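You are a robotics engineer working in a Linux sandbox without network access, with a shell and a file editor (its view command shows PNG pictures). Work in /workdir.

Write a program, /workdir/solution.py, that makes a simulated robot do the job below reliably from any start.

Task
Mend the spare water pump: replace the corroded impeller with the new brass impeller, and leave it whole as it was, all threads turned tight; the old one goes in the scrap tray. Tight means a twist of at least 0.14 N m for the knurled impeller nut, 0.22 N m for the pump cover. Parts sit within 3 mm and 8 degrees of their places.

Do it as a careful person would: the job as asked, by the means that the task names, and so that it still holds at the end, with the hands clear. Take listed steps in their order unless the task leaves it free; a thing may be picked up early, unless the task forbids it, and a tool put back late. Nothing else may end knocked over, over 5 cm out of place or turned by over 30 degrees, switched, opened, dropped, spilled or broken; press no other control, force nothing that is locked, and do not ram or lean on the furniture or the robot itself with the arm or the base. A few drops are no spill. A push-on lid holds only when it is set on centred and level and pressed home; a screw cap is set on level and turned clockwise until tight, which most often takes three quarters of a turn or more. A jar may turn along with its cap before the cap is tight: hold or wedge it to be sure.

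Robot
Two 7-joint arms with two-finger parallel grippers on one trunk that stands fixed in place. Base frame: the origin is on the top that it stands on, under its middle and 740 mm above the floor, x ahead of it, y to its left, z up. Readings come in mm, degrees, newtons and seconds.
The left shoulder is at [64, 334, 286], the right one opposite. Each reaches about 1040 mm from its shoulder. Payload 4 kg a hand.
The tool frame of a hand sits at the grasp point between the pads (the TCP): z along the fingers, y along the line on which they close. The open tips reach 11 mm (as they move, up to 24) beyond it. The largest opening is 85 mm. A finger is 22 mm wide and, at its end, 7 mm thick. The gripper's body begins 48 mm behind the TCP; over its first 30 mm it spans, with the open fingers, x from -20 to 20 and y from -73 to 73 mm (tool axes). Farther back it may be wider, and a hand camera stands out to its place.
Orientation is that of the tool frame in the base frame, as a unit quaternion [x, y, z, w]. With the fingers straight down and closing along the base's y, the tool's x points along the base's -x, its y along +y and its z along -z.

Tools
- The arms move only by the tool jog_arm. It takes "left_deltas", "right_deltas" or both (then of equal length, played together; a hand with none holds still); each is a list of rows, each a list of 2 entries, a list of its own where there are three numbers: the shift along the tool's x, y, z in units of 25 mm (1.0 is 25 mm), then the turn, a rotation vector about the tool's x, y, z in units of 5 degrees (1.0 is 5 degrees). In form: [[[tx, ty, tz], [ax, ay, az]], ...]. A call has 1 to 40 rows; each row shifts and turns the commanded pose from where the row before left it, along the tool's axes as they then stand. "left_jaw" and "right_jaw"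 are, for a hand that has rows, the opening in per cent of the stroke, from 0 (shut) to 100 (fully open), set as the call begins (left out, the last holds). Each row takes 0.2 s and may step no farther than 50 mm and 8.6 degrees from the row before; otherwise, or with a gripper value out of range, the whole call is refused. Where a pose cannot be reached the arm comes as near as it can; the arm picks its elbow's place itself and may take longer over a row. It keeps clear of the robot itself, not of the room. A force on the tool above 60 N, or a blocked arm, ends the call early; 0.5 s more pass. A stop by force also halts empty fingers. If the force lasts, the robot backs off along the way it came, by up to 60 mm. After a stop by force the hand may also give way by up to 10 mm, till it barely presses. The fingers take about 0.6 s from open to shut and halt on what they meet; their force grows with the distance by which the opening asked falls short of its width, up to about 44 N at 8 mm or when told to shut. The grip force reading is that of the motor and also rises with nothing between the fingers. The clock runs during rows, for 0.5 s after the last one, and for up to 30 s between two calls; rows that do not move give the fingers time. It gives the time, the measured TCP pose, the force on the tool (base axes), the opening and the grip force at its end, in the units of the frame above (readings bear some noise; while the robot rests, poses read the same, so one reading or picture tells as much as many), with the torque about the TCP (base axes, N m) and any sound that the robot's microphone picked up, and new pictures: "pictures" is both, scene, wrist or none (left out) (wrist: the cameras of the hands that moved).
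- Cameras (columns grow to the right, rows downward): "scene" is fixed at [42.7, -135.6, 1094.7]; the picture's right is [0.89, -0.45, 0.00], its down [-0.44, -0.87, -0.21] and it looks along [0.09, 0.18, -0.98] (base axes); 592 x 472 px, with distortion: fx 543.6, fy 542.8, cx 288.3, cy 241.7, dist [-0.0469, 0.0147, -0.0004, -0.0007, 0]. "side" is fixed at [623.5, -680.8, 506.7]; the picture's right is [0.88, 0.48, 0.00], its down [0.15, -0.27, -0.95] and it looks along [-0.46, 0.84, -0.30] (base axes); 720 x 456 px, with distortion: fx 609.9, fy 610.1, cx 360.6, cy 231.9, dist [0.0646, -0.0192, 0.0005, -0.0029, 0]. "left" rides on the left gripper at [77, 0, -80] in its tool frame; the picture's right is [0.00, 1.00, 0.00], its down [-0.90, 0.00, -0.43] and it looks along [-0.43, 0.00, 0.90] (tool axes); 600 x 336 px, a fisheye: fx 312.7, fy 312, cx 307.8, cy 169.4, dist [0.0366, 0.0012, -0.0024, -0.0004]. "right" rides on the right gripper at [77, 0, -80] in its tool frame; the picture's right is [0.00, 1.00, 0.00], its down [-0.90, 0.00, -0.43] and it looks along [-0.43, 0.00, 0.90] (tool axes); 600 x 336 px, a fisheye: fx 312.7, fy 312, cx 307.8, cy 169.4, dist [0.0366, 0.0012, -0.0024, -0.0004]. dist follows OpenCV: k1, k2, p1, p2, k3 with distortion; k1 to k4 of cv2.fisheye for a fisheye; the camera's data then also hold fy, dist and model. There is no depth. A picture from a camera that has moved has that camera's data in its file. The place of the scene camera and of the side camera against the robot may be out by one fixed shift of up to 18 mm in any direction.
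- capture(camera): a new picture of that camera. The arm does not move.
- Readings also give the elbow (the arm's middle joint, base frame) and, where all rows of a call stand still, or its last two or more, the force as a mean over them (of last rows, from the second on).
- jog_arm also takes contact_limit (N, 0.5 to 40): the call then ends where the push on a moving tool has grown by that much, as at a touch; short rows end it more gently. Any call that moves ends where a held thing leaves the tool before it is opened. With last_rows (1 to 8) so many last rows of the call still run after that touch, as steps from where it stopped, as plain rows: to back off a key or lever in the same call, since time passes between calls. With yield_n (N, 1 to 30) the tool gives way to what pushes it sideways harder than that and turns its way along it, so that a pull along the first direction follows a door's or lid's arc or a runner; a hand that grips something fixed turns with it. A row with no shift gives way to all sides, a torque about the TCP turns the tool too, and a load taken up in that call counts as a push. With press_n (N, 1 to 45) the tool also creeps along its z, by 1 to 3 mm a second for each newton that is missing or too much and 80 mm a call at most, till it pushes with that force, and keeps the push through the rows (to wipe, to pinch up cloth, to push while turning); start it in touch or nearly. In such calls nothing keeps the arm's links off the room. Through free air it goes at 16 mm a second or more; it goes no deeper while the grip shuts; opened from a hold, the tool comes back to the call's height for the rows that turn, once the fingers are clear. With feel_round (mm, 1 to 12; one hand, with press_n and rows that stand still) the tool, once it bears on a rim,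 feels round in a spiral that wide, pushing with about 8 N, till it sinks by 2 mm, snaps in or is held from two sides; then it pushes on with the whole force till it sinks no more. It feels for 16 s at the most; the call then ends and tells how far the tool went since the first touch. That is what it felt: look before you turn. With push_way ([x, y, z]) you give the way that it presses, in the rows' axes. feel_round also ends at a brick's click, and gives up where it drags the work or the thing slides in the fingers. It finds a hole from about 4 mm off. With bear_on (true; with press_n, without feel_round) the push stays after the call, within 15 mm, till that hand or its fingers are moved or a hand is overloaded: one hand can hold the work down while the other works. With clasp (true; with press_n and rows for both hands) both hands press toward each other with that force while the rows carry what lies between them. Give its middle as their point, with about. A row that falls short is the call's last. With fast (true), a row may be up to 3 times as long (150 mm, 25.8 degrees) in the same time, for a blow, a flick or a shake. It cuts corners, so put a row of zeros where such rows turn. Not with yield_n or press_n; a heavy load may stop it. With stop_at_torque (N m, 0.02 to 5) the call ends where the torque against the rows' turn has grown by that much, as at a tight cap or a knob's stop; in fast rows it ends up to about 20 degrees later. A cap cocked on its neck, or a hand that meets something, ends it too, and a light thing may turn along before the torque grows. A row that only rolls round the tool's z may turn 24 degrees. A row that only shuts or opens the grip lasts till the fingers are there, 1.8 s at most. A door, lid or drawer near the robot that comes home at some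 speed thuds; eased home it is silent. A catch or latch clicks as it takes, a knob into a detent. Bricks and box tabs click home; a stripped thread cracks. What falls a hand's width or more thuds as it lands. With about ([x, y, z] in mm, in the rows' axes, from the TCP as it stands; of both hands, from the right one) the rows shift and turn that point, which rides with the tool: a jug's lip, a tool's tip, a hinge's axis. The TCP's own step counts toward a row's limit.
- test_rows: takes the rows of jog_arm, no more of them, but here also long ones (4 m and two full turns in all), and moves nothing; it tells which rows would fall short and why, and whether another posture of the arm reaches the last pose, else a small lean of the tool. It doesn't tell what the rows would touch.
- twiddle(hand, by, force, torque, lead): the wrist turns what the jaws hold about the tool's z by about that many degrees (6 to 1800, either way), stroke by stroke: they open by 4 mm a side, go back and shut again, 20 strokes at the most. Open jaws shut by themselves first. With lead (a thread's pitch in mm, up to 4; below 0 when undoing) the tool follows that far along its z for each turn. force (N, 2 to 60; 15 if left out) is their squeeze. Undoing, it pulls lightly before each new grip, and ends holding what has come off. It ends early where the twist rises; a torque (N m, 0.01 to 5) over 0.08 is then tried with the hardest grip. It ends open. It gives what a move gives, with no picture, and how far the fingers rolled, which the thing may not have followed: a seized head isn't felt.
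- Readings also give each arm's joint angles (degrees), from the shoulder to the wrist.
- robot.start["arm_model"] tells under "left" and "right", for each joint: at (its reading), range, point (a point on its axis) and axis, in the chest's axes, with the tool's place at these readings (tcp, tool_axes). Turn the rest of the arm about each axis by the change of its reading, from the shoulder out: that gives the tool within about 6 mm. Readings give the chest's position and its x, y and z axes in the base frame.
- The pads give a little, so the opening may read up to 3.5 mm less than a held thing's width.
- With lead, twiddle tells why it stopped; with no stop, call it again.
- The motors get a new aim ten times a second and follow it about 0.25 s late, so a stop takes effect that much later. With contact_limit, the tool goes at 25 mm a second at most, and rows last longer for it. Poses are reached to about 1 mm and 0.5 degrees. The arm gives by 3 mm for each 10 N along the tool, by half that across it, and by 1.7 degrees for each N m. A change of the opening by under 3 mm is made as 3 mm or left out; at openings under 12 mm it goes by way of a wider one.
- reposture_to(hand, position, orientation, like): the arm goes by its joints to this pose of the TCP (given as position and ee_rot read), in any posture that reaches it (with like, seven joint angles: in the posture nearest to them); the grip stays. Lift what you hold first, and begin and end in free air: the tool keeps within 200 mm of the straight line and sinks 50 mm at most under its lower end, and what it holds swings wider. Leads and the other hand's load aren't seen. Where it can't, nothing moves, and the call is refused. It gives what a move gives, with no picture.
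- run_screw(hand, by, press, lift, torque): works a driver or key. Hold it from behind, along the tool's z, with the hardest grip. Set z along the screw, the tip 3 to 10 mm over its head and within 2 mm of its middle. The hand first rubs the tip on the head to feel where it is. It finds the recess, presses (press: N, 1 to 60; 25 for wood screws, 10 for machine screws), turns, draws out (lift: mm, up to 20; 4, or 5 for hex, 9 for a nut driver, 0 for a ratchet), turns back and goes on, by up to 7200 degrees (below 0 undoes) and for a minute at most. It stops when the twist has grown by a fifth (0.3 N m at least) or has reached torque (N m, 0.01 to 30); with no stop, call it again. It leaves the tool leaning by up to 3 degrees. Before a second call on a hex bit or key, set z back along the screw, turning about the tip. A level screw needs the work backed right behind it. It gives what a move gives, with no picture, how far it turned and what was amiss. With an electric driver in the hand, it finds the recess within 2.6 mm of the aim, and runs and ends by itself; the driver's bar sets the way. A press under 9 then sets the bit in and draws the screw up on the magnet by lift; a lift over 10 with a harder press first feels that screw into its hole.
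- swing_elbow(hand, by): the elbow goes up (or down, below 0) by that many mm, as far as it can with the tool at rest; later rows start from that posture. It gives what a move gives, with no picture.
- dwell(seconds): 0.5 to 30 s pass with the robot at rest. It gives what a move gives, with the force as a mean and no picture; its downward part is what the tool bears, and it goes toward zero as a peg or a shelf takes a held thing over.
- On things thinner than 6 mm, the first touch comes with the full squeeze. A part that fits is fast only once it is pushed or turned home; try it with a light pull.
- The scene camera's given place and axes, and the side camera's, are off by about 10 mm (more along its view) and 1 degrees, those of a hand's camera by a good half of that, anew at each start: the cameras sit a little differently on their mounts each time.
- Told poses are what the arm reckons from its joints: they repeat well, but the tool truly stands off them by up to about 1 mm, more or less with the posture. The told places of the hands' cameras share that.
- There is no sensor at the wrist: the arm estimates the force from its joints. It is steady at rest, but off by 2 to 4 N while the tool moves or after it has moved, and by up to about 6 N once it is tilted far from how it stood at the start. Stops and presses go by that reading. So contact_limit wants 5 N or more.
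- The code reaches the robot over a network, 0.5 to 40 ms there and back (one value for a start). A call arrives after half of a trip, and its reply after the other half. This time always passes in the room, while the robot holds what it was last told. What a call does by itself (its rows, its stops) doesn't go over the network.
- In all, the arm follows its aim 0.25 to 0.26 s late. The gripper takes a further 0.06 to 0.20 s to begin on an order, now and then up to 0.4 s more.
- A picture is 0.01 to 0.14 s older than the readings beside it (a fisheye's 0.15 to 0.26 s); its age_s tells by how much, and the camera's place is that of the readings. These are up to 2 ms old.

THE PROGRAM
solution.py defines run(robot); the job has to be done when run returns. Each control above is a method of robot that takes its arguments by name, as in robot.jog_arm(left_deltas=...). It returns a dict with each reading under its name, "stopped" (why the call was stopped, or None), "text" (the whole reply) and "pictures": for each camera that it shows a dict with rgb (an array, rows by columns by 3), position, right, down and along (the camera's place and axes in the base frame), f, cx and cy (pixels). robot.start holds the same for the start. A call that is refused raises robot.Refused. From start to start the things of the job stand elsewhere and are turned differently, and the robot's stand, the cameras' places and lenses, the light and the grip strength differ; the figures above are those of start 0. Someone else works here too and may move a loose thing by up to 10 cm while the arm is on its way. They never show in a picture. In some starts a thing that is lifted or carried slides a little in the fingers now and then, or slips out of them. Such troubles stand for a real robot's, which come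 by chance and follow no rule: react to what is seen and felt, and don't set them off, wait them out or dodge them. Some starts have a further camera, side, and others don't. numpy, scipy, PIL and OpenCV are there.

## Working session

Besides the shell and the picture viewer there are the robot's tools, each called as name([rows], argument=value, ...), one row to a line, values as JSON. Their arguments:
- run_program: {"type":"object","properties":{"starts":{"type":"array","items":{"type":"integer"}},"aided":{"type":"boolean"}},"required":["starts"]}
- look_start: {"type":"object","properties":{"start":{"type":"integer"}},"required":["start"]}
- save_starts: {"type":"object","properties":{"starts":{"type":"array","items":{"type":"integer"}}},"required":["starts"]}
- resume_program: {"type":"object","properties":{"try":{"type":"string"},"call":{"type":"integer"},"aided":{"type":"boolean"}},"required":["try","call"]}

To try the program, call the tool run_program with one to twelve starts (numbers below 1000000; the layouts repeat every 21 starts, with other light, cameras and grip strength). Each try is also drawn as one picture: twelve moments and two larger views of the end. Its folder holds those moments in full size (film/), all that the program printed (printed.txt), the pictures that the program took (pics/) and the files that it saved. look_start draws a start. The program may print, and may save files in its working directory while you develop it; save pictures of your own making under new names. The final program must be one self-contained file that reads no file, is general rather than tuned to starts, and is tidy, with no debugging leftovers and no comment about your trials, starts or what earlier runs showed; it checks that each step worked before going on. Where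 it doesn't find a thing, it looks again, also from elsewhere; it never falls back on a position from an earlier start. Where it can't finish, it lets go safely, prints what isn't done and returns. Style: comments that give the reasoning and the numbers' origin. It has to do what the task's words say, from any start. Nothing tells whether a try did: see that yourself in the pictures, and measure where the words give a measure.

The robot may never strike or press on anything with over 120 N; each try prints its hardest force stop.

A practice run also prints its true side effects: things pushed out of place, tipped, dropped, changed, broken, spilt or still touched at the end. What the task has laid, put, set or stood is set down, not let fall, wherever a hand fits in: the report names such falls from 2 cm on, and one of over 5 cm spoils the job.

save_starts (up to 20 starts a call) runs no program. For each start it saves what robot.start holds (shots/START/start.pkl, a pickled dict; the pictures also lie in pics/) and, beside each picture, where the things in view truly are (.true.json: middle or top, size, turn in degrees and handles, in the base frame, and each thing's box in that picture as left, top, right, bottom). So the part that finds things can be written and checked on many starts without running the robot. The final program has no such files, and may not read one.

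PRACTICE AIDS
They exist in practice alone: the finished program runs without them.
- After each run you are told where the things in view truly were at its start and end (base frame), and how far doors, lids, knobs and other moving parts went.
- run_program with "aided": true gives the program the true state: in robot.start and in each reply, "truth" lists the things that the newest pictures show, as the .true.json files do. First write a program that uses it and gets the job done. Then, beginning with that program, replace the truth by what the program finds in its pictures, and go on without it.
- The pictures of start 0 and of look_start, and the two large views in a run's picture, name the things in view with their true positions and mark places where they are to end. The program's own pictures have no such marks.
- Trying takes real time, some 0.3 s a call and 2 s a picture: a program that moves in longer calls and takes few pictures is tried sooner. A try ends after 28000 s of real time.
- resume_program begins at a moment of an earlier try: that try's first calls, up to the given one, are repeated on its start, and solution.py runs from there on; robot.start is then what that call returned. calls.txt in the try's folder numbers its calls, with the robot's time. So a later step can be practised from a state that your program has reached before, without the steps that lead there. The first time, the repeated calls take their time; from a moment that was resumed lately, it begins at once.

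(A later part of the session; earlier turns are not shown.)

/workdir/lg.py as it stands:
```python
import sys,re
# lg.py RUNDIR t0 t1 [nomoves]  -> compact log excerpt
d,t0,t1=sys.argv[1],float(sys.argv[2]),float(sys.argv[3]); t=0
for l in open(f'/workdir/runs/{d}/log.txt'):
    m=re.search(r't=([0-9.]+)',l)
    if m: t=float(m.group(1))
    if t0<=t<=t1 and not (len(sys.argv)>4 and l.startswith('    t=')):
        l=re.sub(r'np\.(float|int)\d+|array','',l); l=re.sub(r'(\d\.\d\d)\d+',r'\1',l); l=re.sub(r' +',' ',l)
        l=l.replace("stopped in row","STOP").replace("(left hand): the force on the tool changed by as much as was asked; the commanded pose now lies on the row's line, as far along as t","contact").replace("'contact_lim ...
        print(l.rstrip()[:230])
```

run_program(starts=[0,1,2,4,5,6,7,8,9,15,18,20], aided=true)

```text
start 0: the program ran to its end; ended at 987 s after 810 calls; force stops 0; side effects: none; picture: runs/030_start0/film.png
truly, at the start (base frame, mm): new brass impeller middle [262.0, -32.0, 12.0], turned 66.0 degrees; pump cover middle [150.0, -130.0, 169.0], turned 90.0 degrees; scrap tray top [130.0, 60.0, 4.0], turned 0.0 degrees
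truly, at the end (base frame, mm): new brass impeller middle [150.0, -130.0, 140.0], turned 90.0 degrees; diffuser ring middle [150.0, -130.0, 155.0], turned 90.0 degrees; knurled impeller nut middle [150.0, -130.0, 159.0], turned -36.0 degrees; pump cover middle [20.0, -183.0, 32.0], turned -147.0 degrees; corroded impeller middle [138.0, 60.0, 16.0], turned 135.0 degrees; scrap tray top [130.0, 60.0, 4.0], turned 0.0 degrees; scrap tray middle [130.0, 60.0, 11.0], turned 90.0 degrees; yoke middle [145.0, 236.0, 19.0], turned 90.0 degrees
the brass impeller slipped from the fingers: looking for it
The impeller nut is tight: 0.44 N m.
the pump cover slipped from the fingers: looking for it
Stopped: the hand cannot get at the pump cover. Not done: screw the cover tight; lift the hand clear.
t=987 | {'reach': 127, 'look': 76} | t=606 heard: thud

start 1: the program ran to its end; ended at 656 s after 511 calls; force stops 0; side effects: none; picture: runs/030_start1/film.png
truly, at the start (base frame, mm): new brass impeller middle [254.0, -56.0, 12.0], turned 65.0 degrees; pump cover middle [150.0, -130.0, 169.0], turned 90.0 degrees; scrap tray top [130.0, 60.0, 4.0], turned 0.0 degrees
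truly, at the end (base frame, mm): new brass impeller middle [150.0, -130.0, 140.0], turned -91.0 degrees; pump cover middle [150.0, -130.0, 169.0], turned -3.0 degrees; corroded impeller middle [138.0, 58.0, 16.0], turned 134.0 degrees; scrap tray top [130.0, 60.0, 4.0], turned 0.0 degrees; scrap tray middle [130.0, 60.0, 11.0], turned 90.0 degrees; leaflet middle [-211.0, -18.0, 133.0], turned 75.0 degrees
The impeller nut is tight: 0.48 N m.
The pump cover is tight: 0.84 N m.
The pump is mended.
t=656 | {'reach': 78, 'look': 28}

start 2: the program ran to its end; ended at 797 s after 738 calls; force stops 0; side effects: none; picture: runs/030_start2/film.png
truly, at the start (base frame, mm): new brass impeller middle [244.0, -289.0, 12.0], turned -33.0 degrees; pump cover middle [20.0, -200.0, 169.0], turned 0.0 degrees; scrap tray top [210.0, -180.0, 4.0], turned -90.0 degrees; leaflet middle [334.0, 123.0, 133.0], turned -18.0 degrees; yoke middle [386.0, -195.0, 19.0], turned 0.0 degrees; small enamel cup middle [490.0, -230.0, 17.0], turned 0.0 degrees; feed auger middle [465.0, -324.0, 24.0], turned 0.0 degrees
truly, at the end (base frame, mm): new brass impeller middle [20.0, -200.0, 140.0], turned 1.0 degrees; diffuser ring middle [19.0, -200.0, 155.0], turned 9.0 degrees; pump cover middle [20.0, -200.0, 169.0], turned -2.0 degrees; corroded impeller middle [210.0, -177.0, 16.0], turned -90.0 degrees; scrap tray top [210.0, -180.0, 4.0], turned -90.0 degrees; scrap tray middle [210.0, -180.0, 11.0], turned 0.0 degrees
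The impeller nut is tight: 0.56 N m.
The pump cover is tight: 1.03 N m.
The pump is mended.
t=797 | {'reach': 92, 'look': 28}

start 4: the program ran to its end; ended at 610 s after 559 calls; force stops 0; side effects: none; picture: runs/030_start4/film.png
truly, at the start (base frame, mm): new brass impeller middle [205.0, -289.0, 12.0], turned -4.0 degrees; pump cover middle [20.0, -200.0, 169.0], turned 0.0 degrees; scrap tray top [210.0, -180.0, 4.0], turned -90.0 degrees; leaflet middle [294.0, 67.0, 133.0], turned 18.0 degrees; feed auger middle [465.0, -324.0, 24.0], turned 0.0 degrees; yoke middle [386.0, -195.0, 19.0], turned 0.0 degrees
truly, at the end (base frame, mm): new brass impeller middle [20.0, -200.0, 140.0], turned 0.0 degrees; diffuser ring middle [-108.0, -320.0, 15.0], turned 135.0 degrees; knurled impeller nut middle [-29.0, -142.0, 21.0], turned 3.0 degrees; pump cover middle [-140.0, -150.0, 29.0], turned -46.0 degrees; corroded impeller middle [209.0, -178.0, 16.0], turned -45.0 degrees; scrap tray top [210.0, -180.0, 4.0], turned -90.0 degrees; scrap tray middle [210.0, -180.0, 11.0], turned 0.0 degrees; leaflet middle [294.0, 67.0, 133.0], turned 18.0 degrees; yoke middle [386.0, -195.0, 19.0], turned 0.0 degrees
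the fingers missed the brass impeller: looking for it
the impeller nut slipped from the fingers: looking for it
Stopped: the hand cannot get at the impeller nut. Not done: screw the nut tight; put the diffuser ring back; screw the cover tight; lift the hand clear.
t=610 | {'reach': 113, 'look': 34} | t=467 feel brass impeller z=169.1 | t=472 rock brass impeller z=168.5 | t=568 heard: thud

start 5: the program ran to its end; ended at 642 s after 508 calls; force stops 0; side effects: none; picture: runs/030_start5/film.png
truly, at the start (base frame, mm): new brass impeller middle [287.0, -67.0, 12.0], turned 85.0 degrees; pump cover middle [150.0, -130.0, 169.0], turned 90.0 degrees; scrap tray top [130.0, 60.0, 4.0], turned 0.0 degrees; fridge right door middle [263.0, -811.0, 537.0], turned to 0.0 degrees (shut 0.0, open 110.0)
truly, at the end (base frame, mm): new brass impeller middle [150.0, -130.0, 140.0], turned 90.0 degrees; pump cover middle [150.0, -130.0, 169.0], turned -1.0 degrees; corroded impeller middle [138.0, 60.0, 16.0], turned 135.0 degrees; scrap tray top [130.0, 60.0, 4.0], turned 0.0 degrees; scrap tray middle [130.0, 60.0, 11.0], turned 90.0 degrees; leaflet middle [-213.0, -16.0, 133.0], turned 84.0 degrees
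truly, parts that move: fridge right door turns from 0 (shut) to 110 (open) degrees: 0 at the start, 0 to 0 on the way, 0 at the end
The impeller nut is tight: 0.80 N m.
The pump cover is tight: 1.03 N m.
The pump is mended.
t=642 | {'reach': 80, 'look': 28}

start 6: the program ran to its end; ended at 833 s after 757 calls; force stops 0; side effects: wp cover on the floor; picture: runs/030_start6/film.png
truly, at the start (base frame, mm): new brass impeller middle [185.0, -283.0, 12.0], turned -2.0 degrees; pump cover middle [20.0, -200.0, 169.0], turned 0.0 degrees; scrap tray top [210.0, -180.0, 4.0], turned -90.0 degrees; leaflet middle [322.0, 116.0, 133.0], turned -8.0 degrees; yoke middle [386.0, -195.0, 19.0], turned 0.0 degrees; small enamel cup middle [490.0, -230.0, 17.0], turned 0.0 degrees
truly, at the end (base frame, mm): new brass impeller middle [20.0, -200.0, 140.0], turned 1.0 degrees; diffuser ring middle [20.0, -201.0, 155.0], turned 9.0 degrees; knurled impeller nut middle [20.0, -200.0, 159.0], turned 137.0 degrees; pump cover middle [-781.0, -835.0, -711.0], turned 180.0 degrees; corroded impeller middle [207.0, -178.0, 16.0], turned 1.0 degrees; scrap tray top [210.0, -180.0, 4.0], turned -90.0 degrees; scrap tray middle [210.0, -180.0, 11.0], turned 0.0 degrees; yoke middle [386.0, -195.0, 19.0], turned 0.0 degrees
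The impeller nut is tight: 0.36 N m.
the pump cover slipped from the fingers: looking for it
Stopped: the pump cover is nowhere to be seen. Not done: screw the cover tight; lift the hand clear.
t=833 | {'reach': 113, 'look': 39} | t=778 heard: thud | t=779 heard: thud, thud

start 7: the program ran to its end; ended at 658 s after 514 calls; force stops 0; side effects: none; picture: runs/030_start7/film.png
truly, at the start (base frame, mm): new brass impeller middle [238.0, 94.0, 12.0], turned 66.0 degrees; pump cover middle [150.0, -130.0, 169.0], turned 90.0 degrees; scrap tray top [130.0, 60.0, 4.0], turned 0.0 degrees
truly, at the end (base frame, mm): new brass impeller middle [150.0, -130.0, 140.0], turned 90.0 degrees; pump cover middle [150.0, -130.0, 169.0], turned 89.0 degrees; corroded impeller middle [139.0, 59.0, 16.0], turned 135.0 degrees; scrap tray top [130.0, 60.0, 4.0], turned 0.0 degrees; scrap tray middle [130.0, 60.0, 11.0], turned 90.0 degrees; leaflet middle [-177.0, 48.0, 133.0], turned 94.0 degrees
The impeller nut is tight: 0.39 N m.
The pump cover is tight: 0.67 N m.
The pump is mended.
t=658 | {'reach': 88, 'look': 28}

start 8: the program ran to its end; ended at 685 s after 552 calls; force stops 0; side effects: none; picture: runs/030_start8/film.png
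truly, at the start (base frame, mm): new brass impeller middle [249.0, -111.0, 12.0], turned 66.0 degrees; pump cover middle [150.0, -130.0, 169.0], turned 90.0 degrees; scrap tray top [130.0, 60.0, 4.0], turned 0.0 degrees; fridge right door middle [263.0, -811.0, 537.0], turned to 0.0 degrees (shut 0.0, open 110.0)
truly, at the end (base frame, mm): new brass impeller middle [150.0, -130.0, 140.0], turned -91.0 degrees; pump cover middle [150.0, -130.0, 169.0], turned 131.0 degrees; corroded impeller middle [134.0, 59.0, 16.0], turned 135.0 degrees; scrap tray top [130.0, 60.0, 4.0], turned 0.0 degrees; scrap tray middle [130.0, 60.0, 11.0], turned 90.0 degrees; leaflet middle [-173.0, 37.0, 133.0], turned 86.0 degrees
truly, parts that move: fridge right door turns from 0 (shut) to 110 (open) degrees: 0 at the start, 0 to 0 on the way, 0 at the end
The impeller nut is tight: 0.44 N m.
The pump cover is tight: 1.06 N m.
The pump is mended.
t=684 | {'reach': 97, 'look': 30}

start 9: the program ran to its end; ended at 840 s after 842 calls; force stops 0; side effects: none; picture: runs/030_start9/film.png
truly, at the start (base frame, mm): new brass impeller middle [165.0, -346.0, 12.0], turned 19.0 degrees; pump cover middle [20.0, -200.0, 169.0], turned 0.0 degrees; scrap tray top [210.0, -180.0, 4.0], turned -90.0 degrees; leaflet middle [314.0, 72.0, 133.0], turned -9.0 degrees; feed auger middle [465.0, -324.0, 24.0], turned 0.0 degrees; yoke middle [386.0, -195.0, 19.0], turned 0.0 degrees
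truly, at the end (base frame, mm): new brass impeller middle [20.0, -200.0, 140.0], turned 0.0 degrees; pump cover middle [20.0, -200.0, 169.0], turned 90.0 degrees; corroded impeller middle [208.0, -179.0, 16.0], turned 45.0 degrees; scrap tray top [210.0, -180.0, 4.0], turned -90.0 degrees; scrap tray middle [210.0, -180.0, 11.0], turned 0.0 degrees
The impeller nut is tight: 0.44 N m.
The pump cover is tight: 0.92 N m.
The pump is mended.
t=840 | {'reach': 163, 'look': 30}

start 15: the program ran to its end; ended at 524 s after 879 calls; force stops 0; side effects: none; picture: runs/030_start15/film.png
truly, at the start (base frame, mm): new brass impeller middle [249.0, -19.0, 12.0], turned 101.0 degrees; pump cover middle [150.0, -130.0, 169.0], turned 90.0 degrees; scrap tray top [130.0, 60.0, 4.0], turned 0.0 degrees
truly, at the end (base frame, mm): new brass impeller middle [150.0, -130.0, 140.0], turned 3.0 degrees; diffuser ring middle [180.0, -301.0, 15.0], turned -135.0 degrees; knurled impeller nut middle [274.0, -197.0, 7.0], turned -120.0 degrees; pump cover middle [-11.0, -161.0, 29.0], turned 177.0 degrees; corroded impeller middle [134.0, 60.0, 16.0], turned 137.0 degrees; scrap tray top [130.0, 60.0, 4.0], turned 0.0 degrees; scrap tray middle [130.0, 60.0, 11.0], turned 90.0 degrees; yoke middle [141.0, 238.0, 19.0], turned 90.0 degrees; leaflet middle [-183.0, 126.0, 133.0], turned 88.0 degrees
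the impeller nut slipped from the fingers: looking for it
the fingers missed the impeller nut: looking for it
the fingers missed the impeller nut: looking for it
Stopped: the arm did not get where it was sent (out of reach). Not done: screw the nut tight; put the diffuser ring back; screw the cover tight; lift the hand clear.
t=524 | {'reach': 531, 'look': 36} | t=398 heard: thud

start 18: the program ran to its end; ended at 535 s after 557 calls; force stops 0; side effects: none; picture: runs/030_start18/film.png
truly, at the start (base frame, mm): new brass impeller middle [157.0, -326.0, 12.0], turned -17.0 degrees; pump cover middle [20.0, -200.0, 169.0], turned 0.0 degrees; scrap tray top [210.0, -180.0, 4.0], turned -90.0 degrees; leaflet middle [332.0, 48.0, 133.0], turned -16.0 degrees
truly, at the end (base frame, mm): new brass impeller middle [20.0, -200.0, 140.0], turned 1.0 degrees; diffuser ring middle [-99.0, -330.0, 15.0], turned 135.0 degrees; knurled impeller nut middle [20.0, -200.0, 165.0], turned 98.0 degrees; pump cover middle [-139.0, -150.0, 29.0], turned -45.0 degrees; corroded impeller middle [208.0, -183.0, 16.0], turned -89.0 degrees; scrap tray top [210.0, -180.0, 4.0], turned -90.0 degrees; scrap tray middle [210.0, -180.0, 11.0], turned 0.0 degrees; leaflet middle [332.0, 48.0, 133.0], turned -16.0 degrees; yoke middle [386.0, -195.0, 19.0], turned 0.0 degrees
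Stopped: the arm did not get where it was sent (out of reach). Not done: screw the nut tight; put the diffuser ring back; screw the cover tight; lift the hand clear.
t=535 | {'reach': 173, 'look': 27} | t=531 feel impeller nut z=182.9

start 20: the program ran to its end; ended at 849 s after 776 calls; force stops 0; side effects: none; picture: runs/030_start20/film.png
truly, at the start (base frame, mm): new brass impeller middle [209.0, -305.0, 12.0], turned 0.0 degrees; pump cover middle [20.0, -200.0, 169.0], turned 0.0 degrees; scrap tray top [210.0, -180.0, 4.0], turned -90.0 degrees; leaflet middle [364.0, 90.0, 133.0], turned 16.0 degrees; yoke middle [386.0, -195.0, 19.0], turned 0.0 degrees; small enamel cup middle [490.0, -230.0, 17.0], turned 0.0 degrees
truly, at the end (base frame, mm): new brass impeller middle [20.0, -200.0, 140.0], turned 0.0 degrees; pump cover middle [20.0, -200.0, 169.0], turned -1.0 degrees; corroded impeller middle [208.0, -179.0, 16.0], turned 0.0 degrees; scrap tray top [210.0, -180.0, 4.0], turned -90.0 degrees; scrap tray middle [210.0, -180.0, 11.0], turned 0.0 degrees
The impeller nut is tight: 0.31 N m.
The pump cover is tight: 0.70 N m.
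The pump is mended.
t=850 | {'reach': 102, 'look': 28}
```

```bash
cd /workdir; for n in 0 4 6 15; do echo "== $n"; python3 lg.py 030_start$n 0 1999 | grep -v "SEE\|LOOK\|ROUTE\|route\|SQUARE" | grep -B6 "!! \(take_out\|lay\|pick\|seat\) Slip" | sed -E 's/ d=\[[^]]*\]//; s/Tz=[-0-9.]+ //; s/\(left hand\).*now the meas[a-z ]*//' | cut -c1-150; done
```

```text
== 0
 t=365.2 n=1 {jaw: 42.70} p=[262.2 -31.7 60.3] yaw=42 F=[-1.3, 0.7, 1.5] w=36.5 g=0.1
 t=367.1 n=7 {cl: 7} p=[262.3 -32.6 35.6] yaw=42 F=[1.2, 1.1, 1.2] w=36.5 g=0.2
 t=368.3 n=1 {jaw: 0} p=[261.6 -32.1 35.5] yaw=42 F=[-0.5, -0.3, 0.0] w=22.4 g=43.4
 t=369.4 n=3 p=[262.4 -32. 65.6] yaw=42 F=[1.1, 0.7, -0.6] w=22.4 g=44.0
 t=370.1 n=1 p=[260.8 -31.6 74.2] yaw=46 F=[0.0, -0.1, -2.0] w=22.4 g=43.8
 t=371.2 n=5 p=[260.4 -31.5 182.8] yaw=46 F=[1.0, 1.5, -0.2] w=0.0 g=31.5 STOP 4 
 !! pick Slip('the brass impeller slipped from the fingers')
--
 t=597.7 n=1 {jaw: 80.82} p=[ -10.2 -178.7 94.3] yaw=-98 F=[-0.6, 1.4, -0.3] w=68.8 g=0.1
 t=600.6 n=12 {cl: 7} p=[ -10.5 -178.5 47.7] yaw=-98 F=[0.1, 1.1, 1.2] w=68.8 g=0.0
 t=602.0 n=1 {jaw: 0} p=[ -10.2 -179.1 48.3] yaw=-98 F=[-0.8, 0.5, 1.8] w=55.0 g=43.5
 t=603.2 n=3 p=[ -9.6 -178.8 78.5] yaw=-98 F=[-0.4, 1.1, -2.1] w=55.0 g=43.6
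 t=603.9 n=1 p=[ -9.2 -177.7 107.9] yaw=-98 F=[-0.3, 1.0, -3.5] w=55.0 g=43.9
 t=605.5 n=4 p=[ -9.8 -178.5 239.6] yaw=-98 F=[0.3, 2.1, 0.1] w=29.4 g=3.2 STOP 4 : thud
 !! pick Slip('the pump cover slipped from the fingers')
== 4
 t=497.4 n=5 p=[-171.6 -247.4 73.9] yaw=24 F=[-0.5, -1.0, 0.2] w=36.3 g=0.1
 t=498.1 n=1 p=[-171.5 -247.4 73.9] yaw=24 F=[-0.2, -1.0, 0.5] w=36.3 g=0.0
 t=499.0 n=1 p=[-171.2 -247.9 60. ] yaw=24 F=[1.2, 1.4, 1.3] w=36.3 g=0.0
 t=499.7 n=1 {jaw: 42.70} p=[-171.1 -247.7 59.9] yaw=24 F=[1.0, 1.4, 0.5] w=36.3 g=0.0
 t=501.6 n=7 {cl: 7} p=[-171.2 -247.6 35.6] yaw=24 F=[-1.4, -0.8, 0.6] w=36.3 g=0.0
 t=502.7 n=1 {jaw: 0} p=[-171.2 -247.7 35.5] yaw=24 F=[-1.4, -0.5, 0.4] w=0.0 g=30.2
 !! pick Slip('the fingers missed the brass impeller')
--
 t=559.5 n=6 {cl: 7} p=[-68.8 -89.9 27.3] yaw=-105 F=[-0.6, -0.1, 1.7] w=36.3 g=0.0
 t=561.4 n=1 {jaw: 0} p=[-69. -90. 27.4] yaw=-105 F=[-0.9, -0.2, 1.4] w=20.3 g=42.1
 t=562.5 n=3 p=[-69.1 -89.2 57.4] yaw=-105 F=[-0.7, -1.4, -0.8] w=20.3 g=42.9
 t=563.2 n=1 p=[-69. -88.7 64.6] yaw=-105 F=[0.3, -1.5, -1.8] w=20.3 g=42.4
 t=564.7 n=5 p=[-68.6 -88.1 240.9] yaw=-105 F=[-0.4, -0.9, -0.6] w=20.3 g=42.9
 t=567.5 n=22 p=[ -20.3 -148.7 241. ] yaw=68 F=[-2.5, -1.4, 0.0] w=0.0 g=30.6 STOP 13 : thud
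 !! pick Slip('the impeller nut slipped from the fingers')
== 6
 t=770.9 n=12 {cl: 7} p=[-151.6 -232.3 48. ] yaw=-60 F=[0.6, 0.3, 1.5] w=68.8 g=0.0
 t=772.5 n=1 {jaw: 0} p=[-151.5 -232.3 48.9] yaw=-60 F=[2.0, 0.5, 1.5] w=56.0 g=43.6
 t=773.6 n=3 p=[-151.5 -232. 78.2] yaw=-60 F=[0.6, 0.0, -0.5] w=56.0 g=43.6
 t=774.4 n=1 p=[-152.2 -230.1 107. ] yaw=-60 F=[0.3, 1.3, -1.2] w=56.0 g=43.4
 t=775.7 n=4 p=[-152.9 -229.6 240.3] yaw=-60 F=[-0.7, 1.4, -2.2] w=56.0 g=44.1
 t=777.6 n=14 p=[ -75.9 -216.9 240. ] yaw=45 F=[0.5, 1.8, 1.3] w=0.0 g=34.7 STOP 7 : thud
 !! pick Slip('the pump cover slipped from the fingers')
== 15
 t=391.2 n=1 {jaw: 40.58} p=[ 271.3 -200.2 51.1] yaw=-52 F=[0.7, 1.6, 0.6] w=33.6 g=0.1
 t=392.9 n=6 {cl: 7} p=[ 271.1 -200.4 26.5] yaw=-52 F=[-1.3, 0.0, 3.8] w=33.6 g=0.1
 t=394.8 n=1 {jaw: 0} p=[ 271. -200.6 27.1] yaw=-52 F=[-1.5, 0.2, 5.6] w=20.4 g=32.3
 t=395.9 n=3 p=[ 271.4 -199.9 57. ] yaw=-52 F=[0.5, 2.2, -1.1] w=20.4 g=31.6
 t=396.6 n=1 p=[ 271.4 -197.8 63.4] yaw=-52 F=[1.4, 0.6, -1.3] w=20.4 g=31.7
 t=398.0 n=5 p=[ 271.7 -198.6 213.3] yaw=-52 F=[0.8, 1.2, 1.6] w=0.0 g=25.6 STOP 5 : thud
 !! pick Slip('the impeller nut slipped from the fingers')
--
 t=455.6 n=1 p=[196.3 238.4 50.6] yaw=-98 lean=20 F=[-1.8, 0.7, -0.9] w=34.9 g=0.0
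 t=456.3 n=1 {jaw: 40.58} p=[196. 239.2 50.2] yaw=-98 lean=20 F=[-2.2, 0.8, -0.9] w=34.9 g=0.0
 t=458.2 n=6 {cl: 7} p=[196.3 238.5 33.8] yaw=-98 lean=20 F=[-0.9, 0.5, -0.5] w=34.9 g=0.0 STOP 6 contacth
 t=459.1 n=2 {cl: 7} p=[196.3 238.3 33.8] yaw=-98 lean=20 F=[0.0, 0.6, -0.5] w=34.9 g=0.1 STOP 2 contacth
 t=459.8 n=1 p=[195.7 239.6 35.8] yaw=-98 lean=20 F=[-0.1, 0.2, -1.9] w=34.9 g=0.0
 t=460.9 n=1 {jaw: 0} p=[195.8 239.1 35.7] yaw=-98 lean=20 F=[0.3, 0.6, -1.7] w=0.0 g=25.8
 !! pick Slip('the fingers missed the impeller nut')
--
 t=510.8 n=5 p=[204.4 240.3 63. ] yaw=-52 lean=20 F=[-0.4, 0.2, 1.8] w=34.9 g=0.0
 t=511.5 n=1 p=[204.6 240.3 63.3] yaw=-52 lean=20 F=[-0.4, 0.3, 1.8] w=34.9 g=0.1
 t=512.3 n=1 p=[204.9 240.1 49.5] yaw=-52 lean=20 F=[-0.5, 0.1, 3.3] w=34.9 g=0.0
 t=513.0 n=1 {jaw: 40.58} p=[205.1 240.1 49.7] yaw=-52 lean=20 F=[-0.6, 0.2, 3.2] w=34.9 g=0.2
 t=514.7 n=6 {cl: 7} p=[205.9 240.2 28.2] yaw=-52 lean=20 F=[0.3, 0.6, 6.4] w=35.1 g=0.6
 t=516.0 n=1 {jaw: 0} p=[206.5 239.6 32.3] yaw=-52 lean=20 F=[0.8, 0.5, 17.6] w=0.0 g=22.0
 !! pick Slip('the fingers missed the impeller nut')
```

```bash
cd /workdir && wc -l src/*.py && cat build.sh
```

```text
  165 src/arm.py
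   65 src/arm0.py
  102 src/head.py
   74 src/hook.py
  503 src/job.py
   30 src/look.py
   18 src/reach.py
  216 src/see.py
 1173 total
#!/bin/sh
# build.sh [dev [extra.py]] -> solution.py
cd /workdir
cat src/head.py src/see.py src/arm.py src/job.py > solution.py
[ "$1" = dev ] && cat src/hook.py >> solution.py
[ -n "$2" ] && cat "$2" >> solution.py
python3 -c "import ast;ast.parse(open('solution.py').read())" && wc -l solution.py
```

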